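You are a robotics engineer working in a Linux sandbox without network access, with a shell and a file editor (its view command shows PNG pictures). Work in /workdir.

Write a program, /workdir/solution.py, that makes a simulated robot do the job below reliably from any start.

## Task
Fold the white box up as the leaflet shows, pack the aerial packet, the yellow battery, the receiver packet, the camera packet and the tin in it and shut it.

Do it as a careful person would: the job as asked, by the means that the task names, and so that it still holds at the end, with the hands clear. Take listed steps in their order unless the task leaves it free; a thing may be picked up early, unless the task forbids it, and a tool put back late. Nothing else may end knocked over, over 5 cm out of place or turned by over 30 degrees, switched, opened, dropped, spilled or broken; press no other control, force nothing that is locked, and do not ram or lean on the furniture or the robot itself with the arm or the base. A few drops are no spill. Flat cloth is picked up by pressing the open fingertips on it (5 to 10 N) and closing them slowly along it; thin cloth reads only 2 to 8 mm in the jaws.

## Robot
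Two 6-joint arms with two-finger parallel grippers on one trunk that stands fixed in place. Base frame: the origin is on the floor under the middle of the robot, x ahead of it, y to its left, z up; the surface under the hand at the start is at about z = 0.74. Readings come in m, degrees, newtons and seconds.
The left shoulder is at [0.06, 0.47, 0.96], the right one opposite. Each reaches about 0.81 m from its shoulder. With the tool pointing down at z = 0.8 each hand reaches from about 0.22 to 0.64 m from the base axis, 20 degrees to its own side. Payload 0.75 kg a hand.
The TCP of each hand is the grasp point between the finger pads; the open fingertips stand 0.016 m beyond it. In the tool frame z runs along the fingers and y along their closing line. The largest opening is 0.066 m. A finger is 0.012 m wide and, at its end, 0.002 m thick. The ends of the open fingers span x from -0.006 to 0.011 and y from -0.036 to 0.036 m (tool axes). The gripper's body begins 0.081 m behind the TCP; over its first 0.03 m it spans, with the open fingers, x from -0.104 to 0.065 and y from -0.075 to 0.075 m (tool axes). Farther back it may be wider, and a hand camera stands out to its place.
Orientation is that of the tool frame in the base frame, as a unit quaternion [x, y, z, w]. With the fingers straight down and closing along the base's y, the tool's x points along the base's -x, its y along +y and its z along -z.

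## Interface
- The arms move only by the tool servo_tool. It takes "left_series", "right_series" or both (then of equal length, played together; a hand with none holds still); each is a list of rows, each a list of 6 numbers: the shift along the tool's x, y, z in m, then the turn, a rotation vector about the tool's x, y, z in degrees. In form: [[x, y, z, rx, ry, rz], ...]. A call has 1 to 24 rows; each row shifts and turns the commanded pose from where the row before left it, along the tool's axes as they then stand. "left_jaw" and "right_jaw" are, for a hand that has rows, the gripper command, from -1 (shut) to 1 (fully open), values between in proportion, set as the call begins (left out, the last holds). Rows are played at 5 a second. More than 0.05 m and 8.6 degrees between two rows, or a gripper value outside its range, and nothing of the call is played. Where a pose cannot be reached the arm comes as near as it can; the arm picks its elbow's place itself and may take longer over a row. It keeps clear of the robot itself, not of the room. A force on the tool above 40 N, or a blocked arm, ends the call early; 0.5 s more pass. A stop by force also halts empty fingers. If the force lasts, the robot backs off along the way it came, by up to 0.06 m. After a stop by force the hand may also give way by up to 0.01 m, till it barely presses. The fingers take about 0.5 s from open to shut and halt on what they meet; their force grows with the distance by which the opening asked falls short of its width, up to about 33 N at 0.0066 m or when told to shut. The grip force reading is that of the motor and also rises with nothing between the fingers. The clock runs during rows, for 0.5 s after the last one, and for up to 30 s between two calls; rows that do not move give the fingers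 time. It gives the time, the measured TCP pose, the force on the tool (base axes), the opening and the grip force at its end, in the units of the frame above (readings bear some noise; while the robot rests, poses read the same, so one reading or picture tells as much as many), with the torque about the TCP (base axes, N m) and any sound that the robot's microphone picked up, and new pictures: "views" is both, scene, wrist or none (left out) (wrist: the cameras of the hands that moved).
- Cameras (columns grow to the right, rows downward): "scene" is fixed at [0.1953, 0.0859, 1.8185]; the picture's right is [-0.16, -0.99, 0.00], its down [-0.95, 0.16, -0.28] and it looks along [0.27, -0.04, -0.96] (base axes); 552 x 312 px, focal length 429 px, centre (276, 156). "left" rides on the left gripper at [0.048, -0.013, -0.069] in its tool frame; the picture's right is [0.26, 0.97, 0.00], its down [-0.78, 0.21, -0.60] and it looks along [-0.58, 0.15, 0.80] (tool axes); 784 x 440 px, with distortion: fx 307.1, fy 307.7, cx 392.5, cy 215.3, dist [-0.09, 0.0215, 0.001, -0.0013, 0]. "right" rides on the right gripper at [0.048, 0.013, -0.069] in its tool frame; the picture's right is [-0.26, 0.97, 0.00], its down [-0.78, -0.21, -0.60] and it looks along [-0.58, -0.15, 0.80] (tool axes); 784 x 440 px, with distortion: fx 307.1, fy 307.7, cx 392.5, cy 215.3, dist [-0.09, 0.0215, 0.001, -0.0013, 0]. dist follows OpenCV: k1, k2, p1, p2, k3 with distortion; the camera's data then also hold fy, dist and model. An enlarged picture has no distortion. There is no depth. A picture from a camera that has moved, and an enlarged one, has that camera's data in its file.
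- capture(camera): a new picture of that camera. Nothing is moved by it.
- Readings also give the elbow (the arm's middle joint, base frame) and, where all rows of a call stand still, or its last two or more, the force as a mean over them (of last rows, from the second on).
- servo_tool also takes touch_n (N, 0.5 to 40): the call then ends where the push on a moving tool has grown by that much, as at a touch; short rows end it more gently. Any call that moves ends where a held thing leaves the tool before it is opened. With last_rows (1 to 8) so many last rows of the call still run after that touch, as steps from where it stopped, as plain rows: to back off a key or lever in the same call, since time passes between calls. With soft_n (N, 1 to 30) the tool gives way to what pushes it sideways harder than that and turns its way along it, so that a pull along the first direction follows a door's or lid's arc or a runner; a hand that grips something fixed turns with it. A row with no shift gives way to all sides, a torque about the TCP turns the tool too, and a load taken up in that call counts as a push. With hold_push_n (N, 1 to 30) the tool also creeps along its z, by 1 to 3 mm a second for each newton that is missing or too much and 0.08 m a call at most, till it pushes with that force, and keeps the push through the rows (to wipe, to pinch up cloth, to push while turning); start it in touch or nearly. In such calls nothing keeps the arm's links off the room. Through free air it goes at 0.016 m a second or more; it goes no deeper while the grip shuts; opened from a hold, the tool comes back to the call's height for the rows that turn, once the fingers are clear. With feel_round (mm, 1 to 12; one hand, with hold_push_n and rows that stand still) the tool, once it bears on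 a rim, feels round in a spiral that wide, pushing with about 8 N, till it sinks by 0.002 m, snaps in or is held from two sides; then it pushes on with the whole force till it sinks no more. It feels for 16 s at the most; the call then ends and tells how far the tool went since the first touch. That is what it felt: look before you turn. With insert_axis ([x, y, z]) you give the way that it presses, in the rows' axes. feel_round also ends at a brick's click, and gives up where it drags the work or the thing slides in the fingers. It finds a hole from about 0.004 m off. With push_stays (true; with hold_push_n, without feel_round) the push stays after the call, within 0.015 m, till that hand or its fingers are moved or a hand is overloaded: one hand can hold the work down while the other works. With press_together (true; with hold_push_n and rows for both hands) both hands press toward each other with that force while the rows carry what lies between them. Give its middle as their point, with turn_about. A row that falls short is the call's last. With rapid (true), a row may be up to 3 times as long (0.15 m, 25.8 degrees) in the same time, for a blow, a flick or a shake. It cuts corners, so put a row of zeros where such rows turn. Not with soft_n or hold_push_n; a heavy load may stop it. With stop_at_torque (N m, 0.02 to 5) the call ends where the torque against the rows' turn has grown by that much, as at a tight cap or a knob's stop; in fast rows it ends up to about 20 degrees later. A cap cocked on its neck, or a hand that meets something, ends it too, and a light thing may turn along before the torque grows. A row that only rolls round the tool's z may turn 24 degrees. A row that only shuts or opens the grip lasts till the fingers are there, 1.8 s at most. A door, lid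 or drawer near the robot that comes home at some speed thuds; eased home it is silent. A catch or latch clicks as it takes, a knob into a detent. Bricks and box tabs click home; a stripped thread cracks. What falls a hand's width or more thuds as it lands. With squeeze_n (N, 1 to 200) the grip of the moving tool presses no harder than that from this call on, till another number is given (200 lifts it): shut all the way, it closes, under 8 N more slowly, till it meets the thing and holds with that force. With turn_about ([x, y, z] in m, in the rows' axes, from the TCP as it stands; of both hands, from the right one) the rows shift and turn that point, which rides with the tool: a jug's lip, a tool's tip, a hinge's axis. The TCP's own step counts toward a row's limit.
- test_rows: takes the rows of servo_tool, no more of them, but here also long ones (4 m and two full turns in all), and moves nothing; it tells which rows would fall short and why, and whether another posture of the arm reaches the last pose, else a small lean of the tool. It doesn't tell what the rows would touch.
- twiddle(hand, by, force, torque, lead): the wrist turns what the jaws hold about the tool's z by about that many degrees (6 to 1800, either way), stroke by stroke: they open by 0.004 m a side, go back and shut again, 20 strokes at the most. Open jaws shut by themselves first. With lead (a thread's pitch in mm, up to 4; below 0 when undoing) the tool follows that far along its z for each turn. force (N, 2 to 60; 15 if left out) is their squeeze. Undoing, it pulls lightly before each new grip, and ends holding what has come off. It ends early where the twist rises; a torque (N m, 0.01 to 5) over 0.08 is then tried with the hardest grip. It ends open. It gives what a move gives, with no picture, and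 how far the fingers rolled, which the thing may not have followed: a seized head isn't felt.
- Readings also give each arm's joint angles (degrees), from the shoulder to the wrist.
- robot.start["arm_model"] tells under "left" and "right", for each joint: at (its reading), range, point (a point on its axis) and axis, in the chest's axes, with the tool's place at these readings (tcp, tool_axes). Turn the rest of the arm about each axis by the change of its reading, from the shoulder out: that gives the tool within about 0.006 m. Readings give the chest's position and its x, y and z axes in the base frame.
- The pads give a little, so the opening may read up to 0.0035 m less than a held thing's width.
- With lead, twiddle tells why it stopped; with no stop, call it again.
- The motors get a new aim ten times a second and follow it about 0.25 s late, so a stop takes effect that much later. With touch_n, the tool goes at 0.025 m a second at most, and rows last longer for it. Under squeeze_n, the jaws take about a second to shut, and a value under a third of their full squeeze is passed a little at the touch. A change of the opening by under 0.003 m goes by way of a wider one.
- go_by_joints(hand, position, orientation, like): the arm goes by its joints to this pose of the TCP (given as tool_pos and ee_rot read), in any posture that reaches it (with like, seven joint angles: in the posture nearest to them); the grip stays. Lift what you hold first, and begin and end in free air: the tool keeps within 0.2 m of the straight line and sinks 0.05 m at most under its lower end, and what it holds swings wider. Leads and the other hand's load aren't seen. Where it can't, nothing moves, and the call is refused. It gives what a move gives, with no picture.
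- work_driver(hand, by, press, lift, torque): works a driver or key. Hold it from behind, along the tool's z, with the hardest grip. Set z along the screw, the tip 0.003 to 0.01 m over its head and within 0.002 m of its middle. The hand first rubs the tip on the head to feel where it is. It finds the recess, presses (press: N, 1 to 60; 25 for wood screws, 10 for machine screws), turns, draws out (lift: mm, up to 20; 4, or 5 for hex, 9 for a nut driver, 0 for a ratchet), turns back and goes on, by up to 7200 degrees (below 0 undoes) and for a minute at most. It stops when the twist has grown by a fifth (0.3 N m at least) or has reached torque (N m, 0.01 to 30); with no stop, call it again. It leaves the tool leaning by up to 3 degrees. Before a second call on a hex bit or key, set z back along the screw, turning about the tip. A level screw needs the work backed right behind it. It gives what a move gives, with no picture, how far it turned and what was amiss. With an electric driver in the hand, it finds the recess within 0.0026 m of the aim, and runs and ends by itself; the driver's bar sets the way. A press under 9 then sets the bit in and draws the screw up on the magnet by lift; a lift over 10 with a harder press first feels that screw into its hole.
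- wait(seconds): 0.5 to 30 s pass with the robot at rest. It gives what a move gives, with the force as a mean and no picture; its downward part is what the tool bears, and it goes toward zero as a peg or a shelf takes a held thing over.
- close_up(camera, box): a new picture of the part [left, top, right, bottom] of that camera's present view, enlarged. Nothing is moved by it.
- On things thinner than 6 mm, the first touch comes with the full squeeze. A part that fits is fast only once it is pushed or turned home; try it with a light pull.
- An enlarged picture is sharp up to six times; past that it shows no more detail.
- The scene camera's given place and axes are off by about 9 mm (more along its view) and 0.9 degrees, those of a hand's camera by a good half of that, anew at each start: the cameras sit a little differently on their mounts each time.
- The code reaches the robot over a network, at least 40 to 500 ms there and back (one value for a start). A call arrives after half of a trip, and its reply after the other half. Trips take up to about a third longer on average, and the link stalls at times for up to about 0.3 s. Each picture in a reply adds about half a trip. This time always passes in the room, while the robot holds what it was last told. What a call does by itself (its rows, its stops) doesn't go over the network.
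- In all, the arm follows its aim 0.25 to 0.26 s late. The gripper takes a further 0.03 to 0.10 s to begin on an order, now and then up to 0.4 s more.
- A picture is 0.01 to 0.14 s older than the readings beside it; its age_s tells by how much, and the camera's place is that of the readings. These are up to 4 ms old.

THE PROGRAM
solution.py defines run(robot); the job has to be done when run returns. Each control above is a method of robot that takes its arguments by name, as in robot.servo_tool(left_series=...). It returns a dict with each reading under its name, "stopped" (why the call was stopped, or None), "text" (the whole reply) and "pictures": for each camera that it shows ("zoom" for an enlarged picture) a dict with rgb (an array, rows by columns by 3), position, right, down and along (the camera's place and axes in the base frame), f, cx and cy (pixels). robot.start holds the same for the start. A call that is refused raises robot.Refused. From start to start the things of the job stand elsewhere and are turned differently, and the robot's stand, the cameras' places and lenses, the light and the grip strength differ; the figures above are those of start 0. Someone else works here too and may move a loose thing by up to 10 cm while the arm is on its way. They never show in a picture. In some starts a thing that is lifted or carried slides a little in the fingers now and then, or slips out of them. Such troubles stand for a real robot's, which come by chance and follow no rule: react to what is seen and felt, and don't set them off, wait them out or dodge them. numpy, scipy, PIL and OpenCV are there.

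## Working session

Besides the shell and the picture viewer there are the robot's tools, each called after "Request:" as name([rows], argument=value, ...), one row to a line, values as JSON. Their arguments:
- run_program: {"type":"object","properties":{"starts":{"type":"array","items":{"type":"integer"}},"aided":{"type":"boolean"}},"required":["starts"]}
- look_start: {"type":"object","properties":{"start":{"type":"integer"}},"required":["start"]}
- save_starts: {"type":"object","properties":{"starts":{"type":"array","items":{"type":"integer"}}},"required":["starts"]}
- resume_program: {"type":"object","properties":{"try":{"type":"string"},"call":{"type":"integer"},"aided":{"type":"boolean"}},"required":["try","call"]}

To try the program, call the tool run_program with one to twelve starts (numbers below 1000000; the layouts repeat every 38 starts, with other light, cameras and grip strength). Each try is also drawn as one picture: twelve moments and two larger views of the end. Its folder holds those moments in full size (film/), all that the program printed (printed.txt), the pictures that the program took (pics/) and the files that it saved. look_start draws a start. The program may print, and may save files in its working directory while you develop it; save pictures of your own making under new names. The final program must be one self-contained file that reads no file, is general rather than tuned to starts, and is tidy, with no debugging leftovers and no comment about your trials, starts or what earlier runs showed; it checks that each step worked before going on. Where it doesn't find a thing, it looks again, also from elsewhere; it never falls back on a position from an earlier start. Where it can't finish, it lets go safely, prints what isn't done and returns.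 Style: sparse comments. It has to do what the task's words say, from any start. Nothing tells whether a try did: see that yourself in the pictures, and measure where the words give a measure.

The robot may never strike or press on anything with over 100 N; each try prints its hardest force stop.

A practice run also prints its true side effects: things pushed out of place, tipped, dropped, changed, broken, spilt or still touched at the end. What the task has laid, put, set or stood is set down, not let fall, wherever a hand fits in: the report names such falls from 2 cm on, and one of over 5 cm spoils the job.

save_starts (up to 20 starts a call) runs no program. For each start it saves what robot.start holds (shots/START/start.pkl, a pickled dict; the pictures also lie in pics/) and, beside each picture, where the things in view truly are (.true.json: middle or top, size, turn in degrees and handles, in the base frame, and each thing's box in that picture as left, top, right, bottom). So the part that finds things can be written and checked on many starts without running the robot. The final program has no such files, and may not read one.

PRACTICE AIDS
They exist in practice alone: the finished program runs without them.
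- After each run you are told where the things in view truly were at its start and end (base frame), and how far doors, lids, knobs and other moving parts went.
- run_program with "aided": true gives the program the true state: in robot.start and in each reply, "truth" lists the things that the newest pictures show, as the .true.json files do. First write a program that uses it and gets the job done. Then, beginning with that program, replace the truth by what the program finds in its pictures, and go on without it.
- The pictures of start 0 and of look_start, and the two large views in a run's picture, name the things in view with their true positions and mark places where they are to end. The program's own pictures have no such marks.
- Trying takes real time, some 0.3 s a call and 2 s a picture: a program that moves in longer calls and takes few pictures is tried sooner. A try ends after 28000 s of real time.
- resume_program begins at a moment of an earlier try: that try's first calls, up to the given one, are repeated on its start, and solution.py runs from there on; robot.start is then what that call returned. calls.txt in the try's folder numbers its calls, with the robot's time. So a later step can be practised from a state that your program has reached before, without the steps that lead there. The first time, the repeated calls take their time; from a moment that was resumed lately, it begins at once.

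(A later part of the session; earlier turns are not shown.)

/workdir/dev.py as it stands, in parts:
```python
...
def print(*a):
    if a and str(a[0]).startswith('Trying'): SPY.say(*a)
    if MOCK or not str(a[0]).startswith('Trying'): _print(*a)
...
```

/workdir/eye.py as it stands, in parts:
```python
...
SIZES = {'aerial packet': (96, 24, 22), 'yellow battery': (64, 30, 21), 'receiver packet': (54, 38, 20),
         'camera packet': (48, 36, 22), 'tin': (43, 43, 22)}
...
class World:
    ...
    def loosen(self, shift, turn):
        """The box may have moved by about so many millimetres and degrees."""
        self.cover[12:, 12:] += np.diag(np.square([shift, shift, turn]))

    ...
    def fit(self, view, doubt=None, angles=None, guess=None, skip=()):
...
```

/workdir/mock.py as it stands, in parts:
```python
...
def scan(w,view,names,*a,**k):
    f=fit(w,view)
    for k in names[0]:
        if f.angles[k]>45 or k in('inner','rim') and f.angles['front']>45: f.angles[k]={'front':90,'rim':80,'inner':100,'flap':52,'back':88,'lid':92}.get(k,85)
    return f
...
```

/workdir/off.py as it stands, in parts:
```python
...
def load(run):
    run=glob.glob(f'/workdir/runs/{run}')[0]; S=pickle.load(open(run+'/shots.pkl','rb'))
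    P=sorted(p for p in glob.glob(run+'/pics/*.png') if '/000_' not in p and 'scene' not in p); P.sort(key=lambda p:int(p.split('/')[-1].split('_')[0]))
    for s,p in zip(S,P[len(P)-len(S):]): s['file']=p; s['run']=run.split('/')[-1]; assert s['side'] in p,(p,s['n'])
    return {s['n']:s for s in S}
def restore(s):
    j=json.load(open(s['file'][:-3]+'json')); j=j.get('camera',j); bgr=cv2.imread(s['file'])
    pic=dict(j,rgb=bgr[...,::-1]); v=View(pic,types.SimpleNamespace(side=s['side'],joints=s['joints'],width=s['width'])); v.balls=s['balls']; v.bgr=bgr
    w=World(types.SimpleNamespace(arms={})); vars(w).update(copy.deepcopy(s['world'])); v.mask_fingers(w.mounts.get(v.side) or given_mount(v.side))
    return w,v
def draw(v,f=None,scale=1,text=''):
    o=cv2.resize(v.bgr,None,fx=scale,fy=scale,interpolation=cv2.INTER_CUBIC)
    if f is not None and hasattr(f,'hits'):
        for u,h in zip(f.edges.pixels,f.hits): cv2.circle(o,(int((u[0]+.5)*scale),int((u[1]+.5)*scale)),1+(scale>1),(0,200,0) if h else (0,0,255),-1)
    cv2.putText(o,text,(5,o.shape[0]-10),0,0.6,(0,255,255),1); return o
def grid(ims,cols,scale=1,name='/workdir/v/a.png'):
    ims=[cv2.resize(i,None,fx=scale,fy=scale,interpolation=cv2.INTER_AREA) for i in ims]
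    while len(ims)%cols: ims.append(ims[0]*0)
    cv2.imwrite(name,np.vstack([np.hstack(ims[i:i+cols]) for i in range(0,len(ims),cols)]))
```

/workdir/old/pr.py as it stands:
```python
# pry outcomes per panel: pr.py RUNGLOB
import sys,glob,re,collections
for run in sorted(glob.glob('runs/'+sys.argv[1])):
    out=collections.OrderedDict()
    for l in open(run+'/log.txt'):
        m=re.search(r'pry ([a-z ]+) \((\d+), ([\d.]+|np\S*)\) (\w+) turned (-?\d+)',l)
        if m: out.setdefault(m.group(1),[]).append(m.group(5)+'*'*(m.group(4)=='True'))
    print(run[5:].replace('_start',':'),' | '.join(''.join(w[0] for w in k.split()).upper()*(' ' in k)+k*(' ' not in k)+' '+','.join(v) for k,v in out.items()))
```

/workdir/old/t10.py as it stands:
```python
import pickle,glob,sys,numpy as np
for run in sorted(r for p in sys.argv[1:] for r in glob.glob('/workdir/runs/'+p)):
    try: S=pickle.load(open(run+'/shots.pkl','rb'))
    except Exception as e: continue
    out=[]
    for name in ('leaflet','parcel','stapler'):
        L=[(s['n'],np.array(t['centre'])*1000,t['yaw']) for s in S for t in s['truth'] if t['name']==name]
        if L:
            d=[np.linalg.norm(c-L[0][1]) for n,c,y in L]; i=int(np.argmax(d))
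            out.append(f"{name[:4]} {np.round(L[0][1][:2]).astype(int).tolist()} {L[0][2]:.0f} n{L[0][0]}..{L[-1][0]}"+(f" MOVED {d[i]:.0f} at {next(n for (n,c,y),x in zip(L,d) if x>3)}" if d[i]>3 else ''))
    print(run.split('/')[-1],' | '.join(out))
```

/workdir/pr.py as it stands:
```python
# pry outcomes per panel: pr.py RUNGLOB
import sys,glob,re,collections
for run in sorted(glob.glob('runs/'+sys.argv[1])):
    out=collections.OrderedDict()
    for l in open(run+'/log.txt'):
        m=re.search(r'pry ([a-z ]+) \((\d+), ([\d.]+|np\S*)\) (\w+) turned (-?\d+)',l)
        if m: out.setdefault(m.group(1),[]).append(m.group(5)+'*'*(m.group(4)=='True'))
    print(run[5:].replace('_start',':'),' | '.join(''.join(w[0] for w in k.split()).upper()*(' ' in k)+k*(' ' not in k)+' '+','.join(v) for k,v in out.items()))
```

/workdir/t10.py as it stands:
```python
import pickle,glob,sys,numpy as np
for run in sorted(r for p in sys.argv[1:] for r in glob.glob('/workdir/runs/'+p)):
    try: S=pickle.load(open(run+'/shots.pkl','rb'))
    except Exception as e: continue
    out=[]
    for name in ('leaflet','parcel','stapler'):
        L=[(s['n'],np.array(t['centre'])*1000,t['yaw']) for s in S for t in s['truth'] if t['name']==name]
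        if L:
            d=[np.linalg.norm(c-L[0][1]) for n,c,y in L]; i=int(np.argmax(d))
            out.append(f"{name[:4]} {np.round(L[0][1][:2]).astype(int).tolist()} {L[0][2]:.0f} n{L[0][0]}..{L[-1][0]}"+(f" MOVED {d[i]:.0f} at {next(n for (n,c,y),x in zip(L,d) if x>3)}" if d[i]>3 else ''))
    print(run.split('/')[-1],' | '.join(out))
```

```bash
cd /workdir; python3 t10.py '066*' 2>&1 | tail -14; for r in runs/066_start*; do echo "== $r"; grep -E "Trying|!!|>>|FAILED" $r/log.txt | grep -v -E "click|left the tool" | cut -c1-150; done; grep -n -E "lower|transfer|pack_one|things|left the tool" runs/066_start51/log.txt | tail -42 | cut -c1-170
```

```text
066_start39 parc [693, 430] -86 n32..808
066_start43 leaf [739, -88] -91 n73..94 | parc [793, 480] -86 n656..656
066_start46 leaf [675, -84] -98 n127..807 | parc [743, 430] -86 n97..663 MOVED 8 at 663 | stap [783, -480] -75 n624..624
066_start50 parc [743, 380] -86 n67..752 MOVED 5 at 752 | stap [783, -530] -75 n724..724
066_start51 leaf [700, 3] -87 n78..476 | parc [743, 480] -86 n48..691
066_start58 leaf [679, 38] -86 n504..517
066_start62 parc [793, 430] -86 n762..762
066_start64 leaf [629, -155] -87 n5..854 | parc [693, 380] -86 n36..858
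066_start66 leaf [697, -26] -92 n96..112 | parc [793, 480] -86 n651..651
066_start69 leaf [712, -59] -91 n45..45 | parc [743, 380] -86 n93..761
066_start70 leaf [652, -79] -104 n147..777 | parc [693, 380] -86 n36..810 | stap [733, -530] -75 n755..839
066_start71 parc [793, 330] -86 n91..661
== runs/066_start39
 397 !! stopped in row 4 (right hand): the force on the tool passed its limit at 40 N (the readings are from
 397 Trying again: stopped in row 4 (right hand): the force on the tool passed its limit at 40 N (the readings are from after the stop); the commanded
 416 !! stopped in row 7 (right hand): the force on the tool passed its limit at 40 N (the readings are from
 416 Trying again: stopped in row 7 (right hand): the force on the tool passed its limit at 40 N (the readings are from after the stop); the commanded
 795 Trying again: the camera packet was not gripped
== runs/066_start43
  82 Trying again: the tin was not gripped
== runs/066_start46
 657 !! stopped in row 2 (left hand): the force on the tool passed its limit at 46 N (the readings are from 
 657 Trying again: the receiver packet was not gripped
 728 Trying again: the camera packet was not gripped
== runs/066_start50
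== runs/066_start51
== runs/066_start58
 568   TRACK FAILED
 571   TRACK FAILED
== runs/066_start62
== runs/066_start64
== runs/066_start66
== runs/066_start69
 632 >> left hand out of reach, approached as far as the arm can: row 2 (row 2: the arm can't take that pose from this posture; short by 0.013 m and
 633 >> left hand out of reach, approached as far as the arm can: row 1 (row 1: the arm can't take that pose from this posture; short by 0.016 m and
 642 >> left hand out of reach, approached as far as the arm can: row 2 (row 2: the arm can't take that pose from this posture; short by 0.026 m and
 642 Trying again: left hand out of reach, approached as far as the arm can: row 2 (row 2: the arm can't take that pose from this posture; short by 0.
 659 >> left hand out of reach, approached as far as the arm can: row 2 (row 2: the arm can't take that pose from this posture; short by 0.013 m and
 660 >> left hand out of reach, approached as far as the arm can: row 1 (row 1: the arm can't take that pose from this posture; short by 0.018 m and
 661 >> left hand out of reach, approached as far as the arm can: row 1 (row 1: the arm can't take that pose from this posture; short by 0.022 m and
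 662 >> left hand out of reach, approached as far as the arm can: row 2 (row 2: the arm can't take that pose from this posture; short by 0.008 m and
== runs/066_start70
== runs/066_start71
558: 607   things aer [312 457]97 e[2 1]0
560: 614   lower None miss [0 0 1] F [-3 1 2] w66 at [312 456 764]
561: 624   lower None miss [1 -2 2] F [3 -2 11] w23 at [393 -64 767]
564: 630 shot l pack_one/transfer/close_look true front=90 rim=80 inner=99 NS=89 NFE=90 NBE=86 FS=89 FFE=90 FBE=86
566: 630   things aer [393 -67]91 e[3 -1]-0 | yel [521 -340]158 e[5 -2]-3 | tin [377 -402]35 e[1 -3]-5
567: 630 transfer aerial packet True [-9 -0 14]
568: 631 CK pack_one t=878
570: 636 shot r pack_one/transfer/close_look true front=90 rim=80 inner=99 flap=52 NFE=90 NW=91 FS=89 FFE=90 FW=93
571: 636   things yel [518 -338]162 e[2 -0]1
573: 644   lower None miss [-3 -0 -2] F [-2 -0 0] w66 at [521 -339 763]
574: 653   lower None miss [-2 -1 0] F [-3 -4 1] w29 at [459 -88 766]
577: 659 shot r pack_one/transfer/close_look true front=90 rim=80 inner=99 flap=52 NS=89 NFE=90 FS=89 FFE=90 FBE=86
579: 659   things yel [457 -88]91 e[-0 5]0 | rec [565 358]26 e[2 -3]3
580: 659 transfer yellow battery True [54 -20 14]
581: 660 CK pack_one t=919
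582: 664 shot l pack_one/transfer/close_look true front=90 rim=80 inner=99 flap=52 NS=89 NFE=90 FFE=90 FW=93
583: 664   things rec [566 361]23 e[3 -0]0 | cam [475 482]87 e[4 -0]-1
585: 672   lower None miss [0 0 -1] F [-4 2 2] w66 at [564 360 764]
586: 681   lower None miss [-1 1 1] F [1 -0 2] w36 at [347 -98 767]
589: 687 shot l pack_one/transfer/close_look true front=90 rim=80 inner=99 NS=89 NFE=90 NBE=86 FFE=90 FBE=86
591: 687   things aer [398 -66]94 e[3 0]0 | rec [345 -98]92 e[4 -0]-0 | tin [378 -400]158 e[2 -1]-62
592: 687 transfer receiver packet True [-54 -29 13]
593: 688 CK pack_one t=959
594: 691 shot l pack_one/transfer/close_look true front=90 rim=80 inner=99 flap=52 NS=89 NFE=90 FS=89 FFE=90 FW=93
595: 691   things cam [474 482]89 e[3 0]1
597: 698   lower None miss [-2 1 1] F [-0 -0 2] w66 at [474 484 763]
598: 703 !! stopped in row 4 (left hand): the held thing left the tool; the commanded pose is now the measured o
599: 703   lower stopped in row 4 (left hand): the held thing left the tool; the commanded pose is now the measured one miss [0 4 38] F [2 -2 -1] w0 at [342 -35 766]
602: 709 shot l pack_one/transfer/close_look true front=90 rim=80 inner=99 NS=89 NFE=90 NBE=86 FS=89 FBE=86
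604: 709   things aer [398 -66]94 e[3 0]0 | rec [344 -101]92 e[3 -3]0 | cam [343 -33]92 e[4 -1]1 | tin [377 -401]1 e[1 -2]-39
605: 713 shot r pack_one/transfer/locate true front=90 rim=80 inner=99 flap=52 NS=89 NFE=90 FS=89 FFE=90 FBE=86
608: 713 transfer camera packet True [-56 36 14]
609: 714 CK pack_one t=996
610: 717 shot r pack_one/transfer/close_look true front=90 rim=80 inner=99 flap=52 NFE=90 NW=91 FW=93
611: 717   things tin [377 -397]-1 e[1 2]-41
613: 724   lower None miss [-1 -0 1] F [0 -0 1] w66 at [378 -396 763]
614: 732   lower None miss [0 -1 0] F [1 2 1] w41 at [454 -25 766]
617: 738 shot r pack_one/transfer/close_look true front=90 rim=80 inner=99 NFE=90 NBE=86 FS=89 FFE=90 FBE=86
619: 738   things tin [457 -28]-7 e[1 3]62
620: 738 transfer tin True [57 40 14]
625: 744   things aer [399 -64]94 e[0 2]-1 | cam [344 -25]96 e[0 8]4
628: 747   things aer [400 -65]94 e[1 1]-1 | rec [348 -94]96 e[2 5]3 | cam [346 -24]99 e[2 9]7
```

```bash
cd /workdir && sed -n '699,706p' runs/066_start51/calls.txt | cut -c1-260; echo; for a in "39 783 812" "43 66 100" "46 645 672" "46 716 740" "69 618 680"; do set -- $a; echo "== $1"; awk -v a=$2 -v b=$3 '$1>=a && $1<=b' runs/066_start$1/log.txt | grep -E "lower|transfer |things|Trying|!!|>>|CK" | cut -c1-150; done
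```

```text
699 973.1 s servo_tool
700 974.7 s servo_tool
701 980.1 s servo_tool
702 982.4 s servo_tool
703 983.8 s servo_tool
704 985.1 s servo_tool
705 986.3 s servo_tool
706 987.3 s go_by_joints

== 39
 783   things aer [384 -67]88 e[4 5]1 | rec [337 -96]87 e[6 3]1 | tin [406 -331]-3 e[11 6]42
 783 transfer receiver packet True [-53 -35 13]
 784 CK pack_one t=1107
 787   things cam [378 345]124 e[-9 6]3
 794   lower None miss [2 -1 4] F [-3 -2 15] w65 at [380 342 763]
 795 Trying again: the camera packet was not gripped
 798 CK pack_one t=1126
 802   things 
 805   things cam [427 380]124 e[-7 9]2
 808   things cam [423 378]122 e[-11 7]-0
== 43
  70   things yel [361 -401]157 e[1 -3]-2
  70 transfer yellow battery True [-13 -449 10]
  73   things tin [565 -211]132 e[2 -3]-23
  81   lower None miss [1 -2 0] F [1 1 2] w66 at [568 -209 763]
  82 Trying again: the tin was not gripped
  88   things 
  91   things tin [540 -135]135 e[1 -3]-21
  94   things tin [541 -135]133 e[2 -3]-23
== 46
 647   things yel [467 -87]90 e[11 11]0 | rec [580 349]115 e[5 3]6
 647 transfer yellow battery True [55 -22 14]
 648 CK pack_one t=1044
 652   things rec [581 353]109 e[6 7]0
 657 !! stopped in row 2 (left hand): the force on the tool passed its limit at 46 N (the readings are from 
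 657   lower stopped in row 2 (left hand): the force on the tool passed its limit at 46 N (the readings are from after the stop); the commanded pose i
 657 Trying again: the receiver packet was not gripped
 660 CK pack_one t=1064
 663   things rec [581 353]111 e[6 7]2
 671   lower None miss [0 -0 0] F [-4 -0 3] w66 at [580 356 764]
== 46
 719   things cam [341 340]11 e[8 4]2
 727   lower None miss [-1 2 0] F [-3 1 1] w66 at [343 341 763]
 728 Trying again: the camera packet was not gripped
 731 CK pack_one t=1177
 735   things 
 738   things 
== 69
 619 CK pack_one t=869
 622   things aer [308 448]169 e[6 -1]-0 | cam [524 400]25 e[8 -2]-1
 630   lower None miss [2 1 1] F [-2 -1 -0] w66 at [308 448 764]
 632 >> left hand out of reach, approached as far as the arm can: row 2 (row 2: the arm can't take that pose from this posture; short by 0.013 m and
 633 >> left hand out of reach, approached as far as the arm can: row 1 (row 1: the arm can't take that pose from this posture; short by 0.016 m and
 640   lower None miss [1 -0 1] F [-1 0 2] w22 at [308 448 764]
 642 >> left hand out of reach, approached as far as the arm can: row 2 (row 2: the arm can't take that pose from this posture; short by 0.026 m and
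 642 Trying again: left hand out of reach, approached as far as the arm can: row 2 (row 2: the arm can't take that pose from this posture; short by 0.
 645 CK pack_one t=903
 649   things aer [306 448]169 e[5 -1]-0 | cam [523 400]25 e[7 -2]-1
 657   lower None miss [1 2 0] F [-0 -1 1] w66 at [306 448 764]
 659 >> left hand out of reach, approached as far as the arm can: row 2 (row 2: the arm can't take that pose from this posture; short by 0.013 m and
 660 >> left hand out of reach, approached as far as the arm can: row 1 (row 1: the arm can't take that pose from this posture; short by 0.018 m and
 661 >> left hand out of reach, approached as far as the arm can: row 1 (row 1: the arm can't take that pose from this posture; short by 0.022 m and
 662 >> left hand out of reach, approached as far as the arm can: row 2 (row 2: the arm can't take that pose from this posture; short by 0.008 m and
 662   lower left hand out of reach, approached as far as the arm can: row 2 (row 2: the arm can't take that pose from this posture; short by 0.008 m 
 668   things aer [308 449]169 e[4 -1]-1 | cam [521 400]25 e[5 -2]-1
 673 transfer aerial packet True [-96 514 11]
 674 CK pack_one t=937
 678   things aer [310 449]170 e[6 -1]-0 | cam [524 399]25 e[8 -3]-1
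```

```bash
cd /workdir && cat rl.py | head -20; awk '$1>=375 && $1<=470' runs/066_start39/log.txt | grep -E "roll|Trying|survey|latch|click|hold" | cut -c1-130
```

```text
# roll traces: rl.py RUNGLOB
import sys,glob,re
for run in sorted(glob.glob('runs/'+sys.argv[1])):
    L=open(run+'/log.txt').read().split('\n'); on=False; out=[]; A={}
    for l in L:
        if 'lock the front' in l or (not out and 'CK' not in l and len(sys.argv)>2): on=True
        if 'fold the wings' in l: break
        if not on: continue
        m=re.findall(r'[lr] \[(-?\d+) (-?\d+) (-?\d+)\] w(\d+) F\[(-?\d+) (-?\d+) (-?\d+)\]',l); A.update({k:int(v) for k,v in re.findall(r'(\w+)=(-?\d+)(?= |$)',l)})
        m=[x for x in m if int(x[1])<-30]
        if m and A.get('front',0)>78: x=m[0]; out.append(f"{A['front']}/{A.get('rim')}/{A.get('inner')} s{A.get('NS')},{A.get('FS')} e{max(A.get('NFE',0),A.get('FFE',0))} F{x[5]},{x[6]}")
        if '!!' in l: out.append('!')
        if 'heard' in l: out.append('CLICK'); on=False
        if 'Trying' in l:
            out.append('FAIL\n')
            if '-a' not in sys.argv: break
    print(run[5:],' | '.join(out))
 397 Trying again: stopped in row 4 (right hand): the force on the tool passed its limit at 40 N (the readings are from after the 
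 405 shot r survey/<genexpr>/top_view true rim=16 NS=85 NFE=88 NBE=85 FS=87 FFE=89 FBE=86
 405 survey front=1(0) rim=14(16) inner=-0 
 409 hold l [0 43 8] down 12 [-6 4 23]
 416 Trying again: stopped in row 7 (right hand): the force on the tool passed its limit at 40 N (the readings are from after the 
 424 shot r survey/<genexpr>/top_view true rim=17 NS=85 NFE=88 NBE=85 FS=87 FFE=89 FBE=85
 424 survey front=2(0) rim=15(17) inner=1 
 428 hold l [1 44 7] down 12 [-5 2 21]
 436 roll 49/36/7 s85,0 e88,89 r25 g1 m[1 1] L[1 0] F[-5 6]
 437 roll 66/34/7 s85,0 e88,89 r23 g1 m[1 2] L[2 2] F[-3 -0]
 438 roll 82/29/5 s85,0 e88,89 r25 g1 m[-1 -1] L[1 1] F[-4 3]
 439 roll 88/27/4 s85,0 e89,89 r28 g0 m[-1 1] L[1 1] F[-2 2]
 442 roll 90/34/6 s85,0 e92,90 r26 g0 m[-1 -0] L[-4 0] F[-2 1]
 444 roll 91/44/10 s85,0 e93,94 r23 g-0 m[1 -0] L[-2 -0] F[-4 4]
 445 roll 91/50/10 s85,0 e94,95 r21 g-0 m[0 -2] L[-1 -1] F[-3 5]
 448 roll 89/57/10 s85,0 e93,90 r21 g-0 m[-0 -3] L[-4 -8] F[-0 7]
 451 roll 86/83/7 s88,0 e92,89 r20 g-0 m[0 2] L[1 -2] F[-1 -0]
 454 roll 88/82/7 s88,0 e94,91 r20 g1 m[-2 -1] L[-4 -3] F[1 2]
 456 roll 86/94/9 s90,0 e91,89 r20 g0 m[1 1] L[-1 -3] F[-2 7]
 457 roll 91/95/9 s90,0 e94,94 r20 g0 m[0 -1] L[-1 -3] F[-3 8]
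 458 roll 91/98/15 s91,0 e93,93 r24 g-0 m[-1 -2] L[-1 -4] F[-4 10]
 463 roll 88/97/39 s90,0 e90,90 r29 g2 m[0 -1] L[-5 -11] F[6 3]
 466 roll 89/97/59 s90,0 e90,90 r33 g3 m[0 1] L[1 -12] F[1 4]
```

```bash
cd /workdir && awk '$1>=378 && $1<=436' runs/066_start39/log.txt | cut -c1-175 | sed 's/ NS=.*//' ; sed -n '/^class Lever/,/^def hold_floor/p' fold.py; tail -22 core.py
```

```text
 378     l [2 45 7] w0 F[-5 6 21] raw20 | r [0 -154 9] w66 F[-0 0 3] raw3 NFE=88 NBE=85 FS=87 FFE=89 FBE=86
 379     l [2 45 8] w0 F[-4 5 21] raw21 | r [1 -155 7] w66 F[-0 0 1] raw1 NFE=88 NBE=85 FS=87 FFE=89 FBE=86
 380     l [2 45 8] w0 F[-3 4 21] raw20 | r [1 -155 6] w66 F[-2 -3 7] raw8 NFE=88 NBE=85 FS=87 FFE=89 FBE=86
 381     l [2 45 8] w0 F[-4 6 18] raw18 | r [1 -155 6] w66 F[-2 -4 10] raw11 NFE=88 NBE=85 FS=87 FFE=89 FBE=86
 382     l [2 45 7] w0 F[-2 7 25] raw22 | r [1 -150 6] w66 F[-6 -16 6] raw18 NFE=88 NBE=85 FS=87 FFE=89 FBE=86
 383     l [2 45 7] w0 F[-3 11 25] raw26 | r [1 -149 6] w66 F[-1 -16 -4] raw17 NFE=88 NBE=85 FS=87 FFE=89 FBE=86
 384     l [2 45 7] w0 F[-3 7 23] raw25 | r [1 -149 9] w66 F[0 -11 -5] raw12 front=2 NFE=88 NBE=85 FS=87 FFE=89 FBE=86
 385     l [3 45 8] w0 F[-5 12 23] raw27 | r [1 -148 16] w66 F[-0 -13 -3] raw13 front=4 rim=3 inner=2 NFE=88 NBE=85 FS=87 FFE=89 FBE=86
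 386     l [2 45 8] w0 F[-4 11 24] raw27 | r [1 -148 22] w66 F[0 -12 -4] raw13 front=5 rim=5 inner=5 NFE=88 NBE=85 FS=87 FFE=89 FBE=86
 387     l [2 45 7] w0 F[-3 9 24] raw25 | r [1 -145 31] w66 F[-1 -13 -1] raw13 front=6 rim=10 inner=9 NFE=88 NBE=85 FS=87 FFE=89 FBE=86
 388     l [2 45 7] w0 F[-3 9 22] raw23 | r [1 -142 38] w66 F[1 -13 -1] raw13 front=7 rim=13 inner=12 NFE=88 NBE=85 FS=87 FFE=89 FBE=86
 389     l [3 45 8] w0 F[-3 10 24] raw24 | r [1 -138 46] w66 F[0 -11 -1] raw11 front=9 rim=17 inner=14 NFE=88 NBE=85 FS=87 FFE=89 FBE=86
 390     l [2 45 8] w0 F[-1 6 19] raw21 | r [0 -130 53] w66 F[1 -8 -1] raw8 front=7 rim=32 inner=14 NFE=88 NBE=85 FS=87 FFE=89 FBE=86
 391     l [2 45 7] w0 F[-1 9 21] raw21 | r [-1 -121 58] w66 F[1 -1 -3] raw3 front=2 rim=30 inner=3 NFE=88 NBE=85 FS=87 FFE=89 FBE=86
 391 pry front (13, 35) False turned 30 push 16 give -0 front=2 rim=30 inner=3 NFE=88 NBE=85 FS=87 FFE=89 FBE=86
 392     l [3 45 7] w0 F[-2 2 22] raw21 | r [-2 -157 68] w66 F[-0 -1 -3] raw3 rim=14 inner=-2
 394 shot r stand_up/get_under/look true rim=14 inner=-2
 394   accept 0.81 44 place [382.5 -68.3   0.9] err [3.5 5.7 0.9] front=0(-0) rim=13(14) inner=-0(-2)
 395     l [3 45 8] w0 F[-1 -2 20] raw20 | r [2 -200 13] w0 F[-4 -3 4] raw10 rim=14 inner=-2
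 396     l [3 45 7] w0 F[-1 -1 20] raw19 | r [6 -192 14] w0 F[-5 -6 6] raw19 rim=14 inner=-2
 397 !! stopped in row 4 (right hand): the force on the tool passed its limit at 40 N (the readings are from
 397 Trying again: stopped in row 4 (right hand): the force on the tool passed its limit at 40 N (the readings are from after the stop); the commanded pose is now the measured
 403     r [21 -72 170] w66 F[-4 -4 -1] raw7 rim=16
 405 shot r survey/<genexpr>/top_view true rim=16
 405   accept 0.70 159 place [385.2 -64.6   1.3] err [4.2 7.4 1.3] front=1(0) rim=14(16) inner=-0
 405 survey front=1(0) rim=14(16) inner=-0 
 408     l [-2 45 9] w0 F[-3 5 4] raw5
 409     l [0 43 8] w0 F[-6 4 23] raw21
 409 hold l [0 43 8] down 12 [-6 4 23]
 411     l [0 44 8] w0 F[-4 6 21] raw19 | r [1 -155 49] w66 F[1 0 2] raw2 rim=16 inner=1
 413 shot r stand_up/get_under/look true rim=16 inner=1
 413   accept 0.92 44 place [385.7 -66.3   1.2] err [2.7 6.7 1.2] front=1(0) rim=15(16) inner=0(1)
 414     l [0 45 8] w0 F[-4 2 17] raw15 | r [1 -202 14] w0 F[-3 -4 6] raw16 rim=16 inner=1
 415     l [-0 45 7] w0 F[-4 1 17] raw18 | r [7 -192 14] w0 F[-5 -9 10] raw28 rim=16 inner=1
 416 !! stopped in row 7 (right hand): the force on the tool passed its limit at 40 N (the readings are from
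 416 Trying again: stopped in row 7 (right hand): the force on the tool passed its limit at 40 N (the readings are from after the stop); the commanded pose is now the measured
 422     r [21 -72 170] w66 F[-4 -3 -0] raw5 rim=17
 424 shot r survey/<genexpr>/top_view true rim=17
 424   accept 0.68 161 place [389.5 -59.    1.5] err [2.5 7.  1.5] front=2(0) rim=15(17) inner=1
 424 survey front=2(0) rim=15(17) inner=1 
 427     l [-2 46 10] w0 F[-3 5 3] raw5
 428     l [1 44 7] w0 F[-5 2 21] raw20
 428 hold l [1 44 7] down 12 [-5 2 21]
 430     l [1 44 7] w0 F[-4 4 18] raw18 | r [-0 -156 51] w66 F[1 -0 3] raw3 rim=16 inner=1
 432 shot r stand_up/get_under/look true rim=16 inner=1
 432   accept 0.90 45 place [392.5 -62.2   1.4] err [2.5 6.8 1.4] front=2(0) rim=16(16) inner=-1(1)
 433     l [-2 46 7] w0 F[-4 2 19] raw19 | r [-1 -202 11] w0 F[-3 -1 2] raw4 rim=16 inner=1
 434     l [-1 46 7] w0 F[-4 5 20] raw21 | r [2 -191 9] w0 F[-3 -4 5] raw10 rim=16 inner=1
 435     l [1 48 8] w0 F[-3 5 24] raw22 | r [-1 -136 55] w0 F[-1 -5 -1] raw5 front=24 rim=42 inner=11
 436     l [1 48 7] w0 F[-2 4 20] raw20 | r [1 -135 50] w56 F[-5 -5 6] raw8 front=49 rim=36 inner=7
 436 roll 49/36/7 s85,0 e88,89 r25 g1 m[1 1] L[1 0] F[-5 6]
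class Lever:
    """Turns a panel with the pad of an open hand on its edge. Places and forces are (outward, up) from the crease."""

    def __init__(self, bench, end, name, crease, length, along, tilt, lean=8):
        self.bench, self.arm, self.name, self.length = bench, bench.arm(end), name, length
        self.crease, self.out = np.array([*crease, 0.0]), PANELS[name][2]
        self.along, self.tilt, self.lean = along, tilt, lean
        self.pivot, self.aimed, self.turned, self.push, self.give = np.array([-1.5, 0.5]), 0, 0, 0, 0

    def tip(self):
        tip = self.bench.where(self.arm, -self.out) - self.crease
        return np.array([tip @ self.out, tip[2]])

    def force(self):
        force = self.bench.felt(self.arm)
        return np.array([force @ self.out, force[2]])

    def pose(self, place, load=(0, 0, 0), lean=None):
        R, axes = shovel(self.out, lean or self.lean, self.tilt, self.along), np.array([self.out, Z, self.along])
        return self.bench.pose(self.crease + place @ axes[:2], R, -self.out, load=load @ axes)

    def arc(self, angle, push, drive, radius=None, lean=None):
        load = np.r_[drive * ray(angle + 90) - push * ray(angle), self.give * min(1, push / 8)]
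        return self.pose(self.pivot + (radius or self.length) * ray(angle), load, lean)

    def go(self, path, brace=0, **options):
        self.bench.press({self.arm: path}, brace=brace * self.out, **{'step': 0.005, **options})

    def hover(self, outside, height):
        self.bench.travel(self.arm, self.pose((self.length + outside, 110)), OPEN)
        self.go(self.pose((self.length + outside, height)), step=0.03, free=True)

    def meet(self, angle=0, outside=0):
        """Sets the pad against the edge, as low as the table allows."""
        u, z = (self.length + 4) * ray(angle)
        self.go([self.pose((u + outside, z + 8)), self.pose((u, z + 6))], step=0.012, free=True)
        height = z + 4
        for _ in range(8):
            self.go(self.pose((u, height)))
            above = self.tip()[1] - z
            if above < 0.8 or above < 2.5 and self.force()[1] > 8:
                break
            height -= np.clip(above, 1, 2)
        self.pivot[1], self.give = np.clip(above, -1, 1.5), 0
        self.go(self.arc(angle, 8, -3), 4)
        self.aimed = angle + 1

    def pry(self, wanted, angle):
        """Lifts the edge by friction, pushing on it with the wanted force and giving way along it; False if it slipped."""
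        self.push, self.turned = 8, 0
        for _ in range(20):
            self.go(self.arc(self.aimed, self.push, 1), min(0.5 * self.push, 8))
            arm = self.tip() - self.pivot
            radius = np.linalg.norm(arm)
            if radius < self.length - 7.5:
                return False
            self.turned, pushed = azimuth(arm), self.force() @ arm / radius
            if self.turned > angle:
                return True
            self.push += np.clip(0.6 * (wanted - pushed), -3, 4)
            self.give = np.clip(self.give + 0.5 * self.bench.felt(self.arm) @ self.along, -10, 10)
            self.aimed += 4 * (pushed > wanted - 3 or self.turned > 3)
        return False

    def leave(self):
        u, z = self.tip()
        self.go([self.pose((u + 3, z + 2)), self.pose((self.length + 8, z + 2)), self.pose((self.length + 6, z + 14))],
                step=0.01, free=True)

    def swing(self, top, deep, lay):
        """Carries the panel on to its top angle, while the pad slides onto its face."""
        def pose(angle):
            radius = self.length - deep * np.clip((angle - 40) / 35, 0, 1)
            return self.arc(angle, self.push * np.clip((75 - angle) / 40, 0, 1), 1 + angle / 40, radius, lean(angle))

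        def lean(angle):
            return np.interp(angle, [60, top], [self.lean, lay])

        self.go([pose(angle) for angle in np.linspace(self.aimed + 4, top, 18)], 4, step=0.008)
        return [self.pose((self.length - deep) * ray(angle) + [0, 3], lean=lean(angle)) for angle in np.arange(top - 15, 55, -15)]

    def bear_down(self, top, deep, lay, wanted):
        """Leans on the panel a little more at a time, till it has the wanted angle."""
        for drive in 1 + top / 40 + np.arange(1, 9):
            self.bench.rig.wait(1.5)
            if azimuth(self.tip() - [0, CARD / 2]) + 2.4 > wanted:
                return
            self.go(self.arc(top, 0, drive, self.length - deep, lay), 4)

    def fold(self, top, push, dwell=0, deep=12, lay=25, wanted=None):
        """A first pry gives the crease a slight set, so that for the second the pad gets below the edge."""
        angles = self.bench.world.angles
        self.hover(5, 30 + self.length * sin(min(angles[self.name], 60)))
        for more in (0, 2, -2, 4, 0, -3, 2, 5):
            self.bench.look(self.arm, choices({self.name: angles[self.name] + np.arange(-8, 13, 2)}))
            angle = angles[self.name]
            if angle > 40:
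                self.aimed, self.push = angle - 30, 0
                break
            self.meet(max(0, angle - 8))
            if self.pry(10 if angle > 2.5 else push + more, max(20, angle + 5)) and angle > 2.5:
                break
            angles[self.name] = max(angle, 0.55 * (self.turned - 13))
            self.leave()
        else:
            raise Trouble(f'the {self.name} did not lift')
        back = self.swing(top, deep, lay)
        if wanted:
            self.bear_down(top, deep, lay, wanted)
        if dwell:
            self.bench.rig.wait(dwell)
        angles[self.name] = max(min(angle, top), 0.6 * (wanted or top) - 2)
        self.go(back + [self.pose((0.6 * self.length, 75)), self.pose((30, 110))], step=0.012, free=True)


def hold_floor(bench, end, y, force=22):
        for a, width in (jaws or {}).items():
            options[a.side + '_jaw'] = float(np.clip(2 * width / OPEN - 1, -1, 1))
        for i in range(0, len(next(iter(rows.values()))), 24):
            chunk = {a.side + '_series': r[i:i + 24] for a, r in rows.items()}
            reply = self.take(self.robot.servo_tool(**chunk, **options))
            short = 'out of reach' in reply['text']
            if reply['stopped'] or short:
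                for a in self.arms.values() if reply['stopped'] else paths:
                    a.halt()
                return reply['stopped'] or [line for line in reply['text'].split('\n') if 'out of reach' in line][0]
        for a in paths:
            a.command, a.goal = series[a][-1], at[a][:2]
            if free and not a.load.any():
                a.anchor()
        return None

    @staticmethod
    def extend(series, to):
        n = max(1, *(math.ceil(max(np.divide(gap(s[-1], to[a]), (0.049, 8.4)))) for a, s in series.items()))
        for a, s in series.items():
            last = s[-1]
            s += [blend(last, to[a], (i + 1) / n) for i in range(n)]
```

```bash
cd /workdir && cat > t25.py <<'E'
# when did things move (aided runs), outside transfers
from off import *
for run in sorted(glob.glob('runs/'+sys.argv[1])):
    S=load(run[5:]); last={}; out=[]
    for n,s in S.items():
        for t in s['truth']:
            if t['name'] in SIZES:
                c=np.array(t['centre'][:2])*1000; b=s['box']
                if t['name'] in last and np.linalg.norm(c-last[t['name']][1])>3:
                    n0,c0=last[t['name']]
                    between=[x for m,x in S.items() if n0<m<=n]
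                    inbox=b is not None and (abs(c-b[:2])<[95,80]).all()
                    if not inbox and not any('transfer' in x['caller'] for x in between[-1:]) or (not inbox and n-n0>60): out.append(f"{t['name'][:3]} {n0}->{n} {c0.round()}->{c.round()}")
                last[t['name']]=(n,c)
    print(run[5:],' | '.join(out))
E
python3 t25.py '066*'; python3 t25.py '063*';  python3 t25.py '062*'
```

```text
066_start39 tin 394->405 [ 374. -405.]->[ 380. -387.] | tin 413->424 [ 380. -387.]->[ 390. -361.] | tin 432->495 [ 390. -361.]->[ 395. -337.]
066_start43 
066_start46 
066_start50 tin 365->438 [ 420. -388.]->[ 425. -369.] | tin 443->502 [ 425. -369.]->[ 428. -341.]
066_start51 
066_start58 yel 402->466 [ 424. -400.]->[ 427. -377.]
066_start62 
066_start64 yel 480->535 [ 440. -397.]->[ 445. -379.]
066_start66 
066_start69 
066_start70 
066_start71 
063_start15 
063_start17 yel 496->540 [ 447. -397.]->[ 452. -375.]
063_start18 
063_start22 
063_start27 yel 407->462 [ 440. -398.]->[ 448. -399.]
063_start28 aer 801->804 [448. -45.]->[451. -46.]
063_start29 
063_start32 
063_start34 yel 383->442 [ 440. -403.]->[ 439. -397.]
063_start36 
063_start37 
063_start4 
062_start14 
062_start16 
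062_start18 
062_start19 
062_start2 
062_start21 
062_start22 
062_start23 
062_start25 
062_start26 
062_start35 tin 390->434 [ 442. -396.]->[ 447. -397.]
062_start5 
```

```bash
cd /workdir && python3 pr.py '066*' | tail -14; awk '$1>=619 && $1<=700' runs/066_start69/log.txt | grep -v "accept\|shot" | cut -c1-230 | sed 's/ front=.*//' | head -40; awk '$1>=560 && $1<=585' runs/066_start58/log.txt | grep  "accept\|shot\|TRACK\|survey" | cut -c1-160
```

```text
066:39 FS 22*,23* | NS 24*,21* | front 30 | FW 24*,20* | NW 21*,24* | flap 20*,22* | lid 33*
066:43 FS 22*,21* | NS 23*,24* | front 28 | FW 24*,21* | NW 24*,23* | flap 21*,22* | lid 32*
066:46 FS 21*,21* | NS 21*,21* | front 25 | FW 21*,25*,25* | NW 23*,24* | flap 21*,24* | lid 33*
066:50 FS 18,25* | NS 24*,21* | front 24 | FW 27*,20* | NW 20,21*,20* | flap 22*,22* | lid 34*
066:51 FS 17,23* | NS 21*,25* | front 26 | FW 21*,22* | NW 17,21* | flap 21*,21* | lid 33*
066:58 FS 23*,21* | NS 22*,23* | front 30 | FW 22*,21* | NW 23*,23* | flap 21*,20* | lid 32*
066:62 FS 21*,23* | NS 9,16,20*,21* | front 18,17,23 | FW 17,25*,23* | NW 21*,20* | flap 13,16,15,22*,23* | lid 34*
066:64 FS 21*,23* | NS 20*,25* | front 26 | FW 24*,24* | NW 24*,22* | flap 22*,24* | lid 33*
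066:66 FS 17,21* | NS 20*,21* | front 19,15,32 | FW 21*,20* | NW 22*,0,22* | flap 25*,23* | lid 32*
066:69 FS 20,25* | NS 20*,21* | front 19,26 | FW 21*,24* | NW 18,21* | flap 23*,20* | lid 33*
066:70 FS 17,20* | NS 14,25*,22* | front 29 | FW 22*,23* | NW 22*,23* | flap 21*,22* | lid 34*
066:71 FS 20*,27* | NS 23*,20* | front 29 | FW 21*,20*,24* | NW 22*,25* | flap 20*,23* | lid 32*
 619 CK pack_one t=869
 622   things aer [308 448]169 e[6 -1]-0 | cam [524 400]25 e[8 -2]-1
 624     l [-94 514 82] w66 F[-0 1 4] raw3
 630   lower None miss [2 1 1] F [-2 -1 -0] w66 at [308 448 764]
 632 >> left hand out of reach, approached as far as the arm can: row 2 (row 2: the arm can't take that pose from this posture; short by 0.013 m and
 633 >> left hand out of reach, approached as far as the arm can: row 1 (row 1: the arm can't take that pose from this posture; short by 0.016 m and
 640   lower None miss [1 -0 1] F [-1 0 2] w22 at [308 448 764]
 642 >> left hand out of reach, approached as far as the arm can: row 2 (row 2: the arm can't take that pose from this posture; short by 0.026 m and
 642 Trying again: left hand out of reach, approached as far as the arm can: row 2 (row 2: the arm can't take that pose from this posture; short by 0.026 m and 1.0 degrees)
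 645 CK pack_one t=903
 647     l [-120 535 108] w66 F[-3 0 0] raw3
 649   things aer [306 448]169 e[5 -1]-0 | cam [523 400]25 e[7 -2]-1
 651     l [-96 515 82] w66 F[0 1 2] raw2
 657   lower None miss [1 2 0] F [-0 -1 1] w66 at [306 448 764]
 659 >> left hand out of reach, approached as far as the arm can: row 2 (row 2: the arm can't take that pose from this posture; short by 0.013 m and
 660 >> left hand out of reach, approached as far as the arm can: row 1 (row 1: the arm can't take that pose from this posture; short by 0.018 m and
 661 >> left hand out of reach, approached as far as the arm can: row 1 (row 1: the arm can't take that pose from this posture; short by 0.022 m and
 662 >> left hand out of reach, approached as far as the arm can: row 2 (row 2: the arm can't take that pose from this posture; short by 0.008 m and
 662   lower left hand out of reach, approached as far as the arm can: row 2 (row 2: the arm can't take that pose from this posture; short by 0.008 m and 1.0 degrees) miss [4 1 11] F [2 -0 -0] w22 at [306 448 764]
 664     l [-88 516 94] w30 F[1 0 -5] raw4
 666     l [-122 534 108] w66 F[-2 1 0] raw3
 668   things aer [308 449]169 e[4 -1]-1 | cam [521 400]25 e[5 -2]-1
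 671     r [-1 -51 129] w66 F[-3 -4 1] raw4
 673 locate [400.2 -65.3  -0.5]
 673 transfer aerial packet True [-96 514 11]
 674 CK pack_one t=937
 678   things aer [310 449]170 e[6 -1]-0 | cam [524 399]25 e[8 -3]-1
 680     l [-93 513 82] w66 F[3 -0 -1] raw3
 685   lower None miss [-1 -1 1] F [-1 0 2] w66 at [310 449 764]
 694   lower None miss [1 -0 1] F [5 -6 10] w22 at [393 -66 767]
 696     l [-10 2 91] w30 F[-0 0 -2] raw2
 698     l [-1 40 103] w66 F[5 -7 -2] raw9
 700   things aer [394 -66]89 e[2 -1]-1 | yel [509 -419]166 e[5 -2]1 | tin [517 -340]2 e[2 -2]-39
 700 transfer aerial packet True [-5 -1 14]
 568 shot l survey/<genexpr>/top_view true NS=89 NBE=87 NW=14 FS=89 FBE=86 FW=94
 568   TRACK FAILED
 571 shot l survey/<genexpr>/top_view true NS=89 NBE=87 NW=14 FS=89 FBE=86 FW=94
 571   TRACK FAILED
 577 shot l attempt/find_box/wide_view true front=90 rim=80 inner=99 NS=89 NFE=90 NBE=87 FS=89 FFE=90 FBE=86
 577   accept 0.45 128 place [379.4 -70.5  -9.8] err [-5.6  2.5  0.2] 
 580 shot l attempt/survey/top_view true front=90 rim=80 inner=99 NFE=90 NW=14 FFE=90 FW=94
 580   accept 0.59 179 place [378.8 -72.5  -9.9] err [-6.2  0.5  0.1] NW=20(14)
 580 survey NW=20(14) <<<
```

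```bash
cd /workdir && cat > t26.py <<'E'
from off import *
ims=[]
for a in sys.argv[1:]:
    r,n=a.split(':'); s=load(f'0{r[:2]}_start{r[2:]}')[int(n)]; w,v=restore(s); w.loosen(3,1)
    f=w.scan(v,s['options']) if 'options' in s else w.fit(v)
    print(a,s['joints'],f.share,f.count); ims.append(draw(v,f,1,a))
grid(ims,2)
E
python3 t26.py 6658:568 6658:571; python3 - <<'E'
from off import *
S=load('066_start69')
for n in S:
    if 615<n<720: print(n,S[n]['side'],S[n]['joints'],S[n]['caller'])
E
```

```text
6658:568 [ 44.1  15.8  92.1   2.6  70.6 -39.4] 0.06040268456375839 9
6658:571 [ 42.6  13.1  87.4   2.6  79.9 -40.5] 0.12105263157894737 23
622 left [ -0.2  -9.7 142.8   0.9  49.3 -16.4] ['pack_one', 'transfer', 'close_look']
649 left [  0.1 -10.1 142.5   0.8  49.2 -16. ] ['pack_one', 'transfer', 'close_look']
668 left [  0.1 -10.5 142.9   1.   49.4 -15.8] ['pack_one', 'transfer', 'close_look']
673 right [ 38.6  23.2  94.9  21.2  51.8 120.5] ['pack_one', 'transfer', 'locate']
678 left [ -0.1  -8.9 142.    1.   49.4 -15.7] ['pack_one', 'transfer', 'close_look']
700 left [ 55.1  54.   42.    1.   78.2 -40.4] ['pack_one', 'transfer', 'close_look']
705 right [ 5.9 20.2 99.2  1.  61.6 23.6] ['pack_one', 'transfer', 'close_look']
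```

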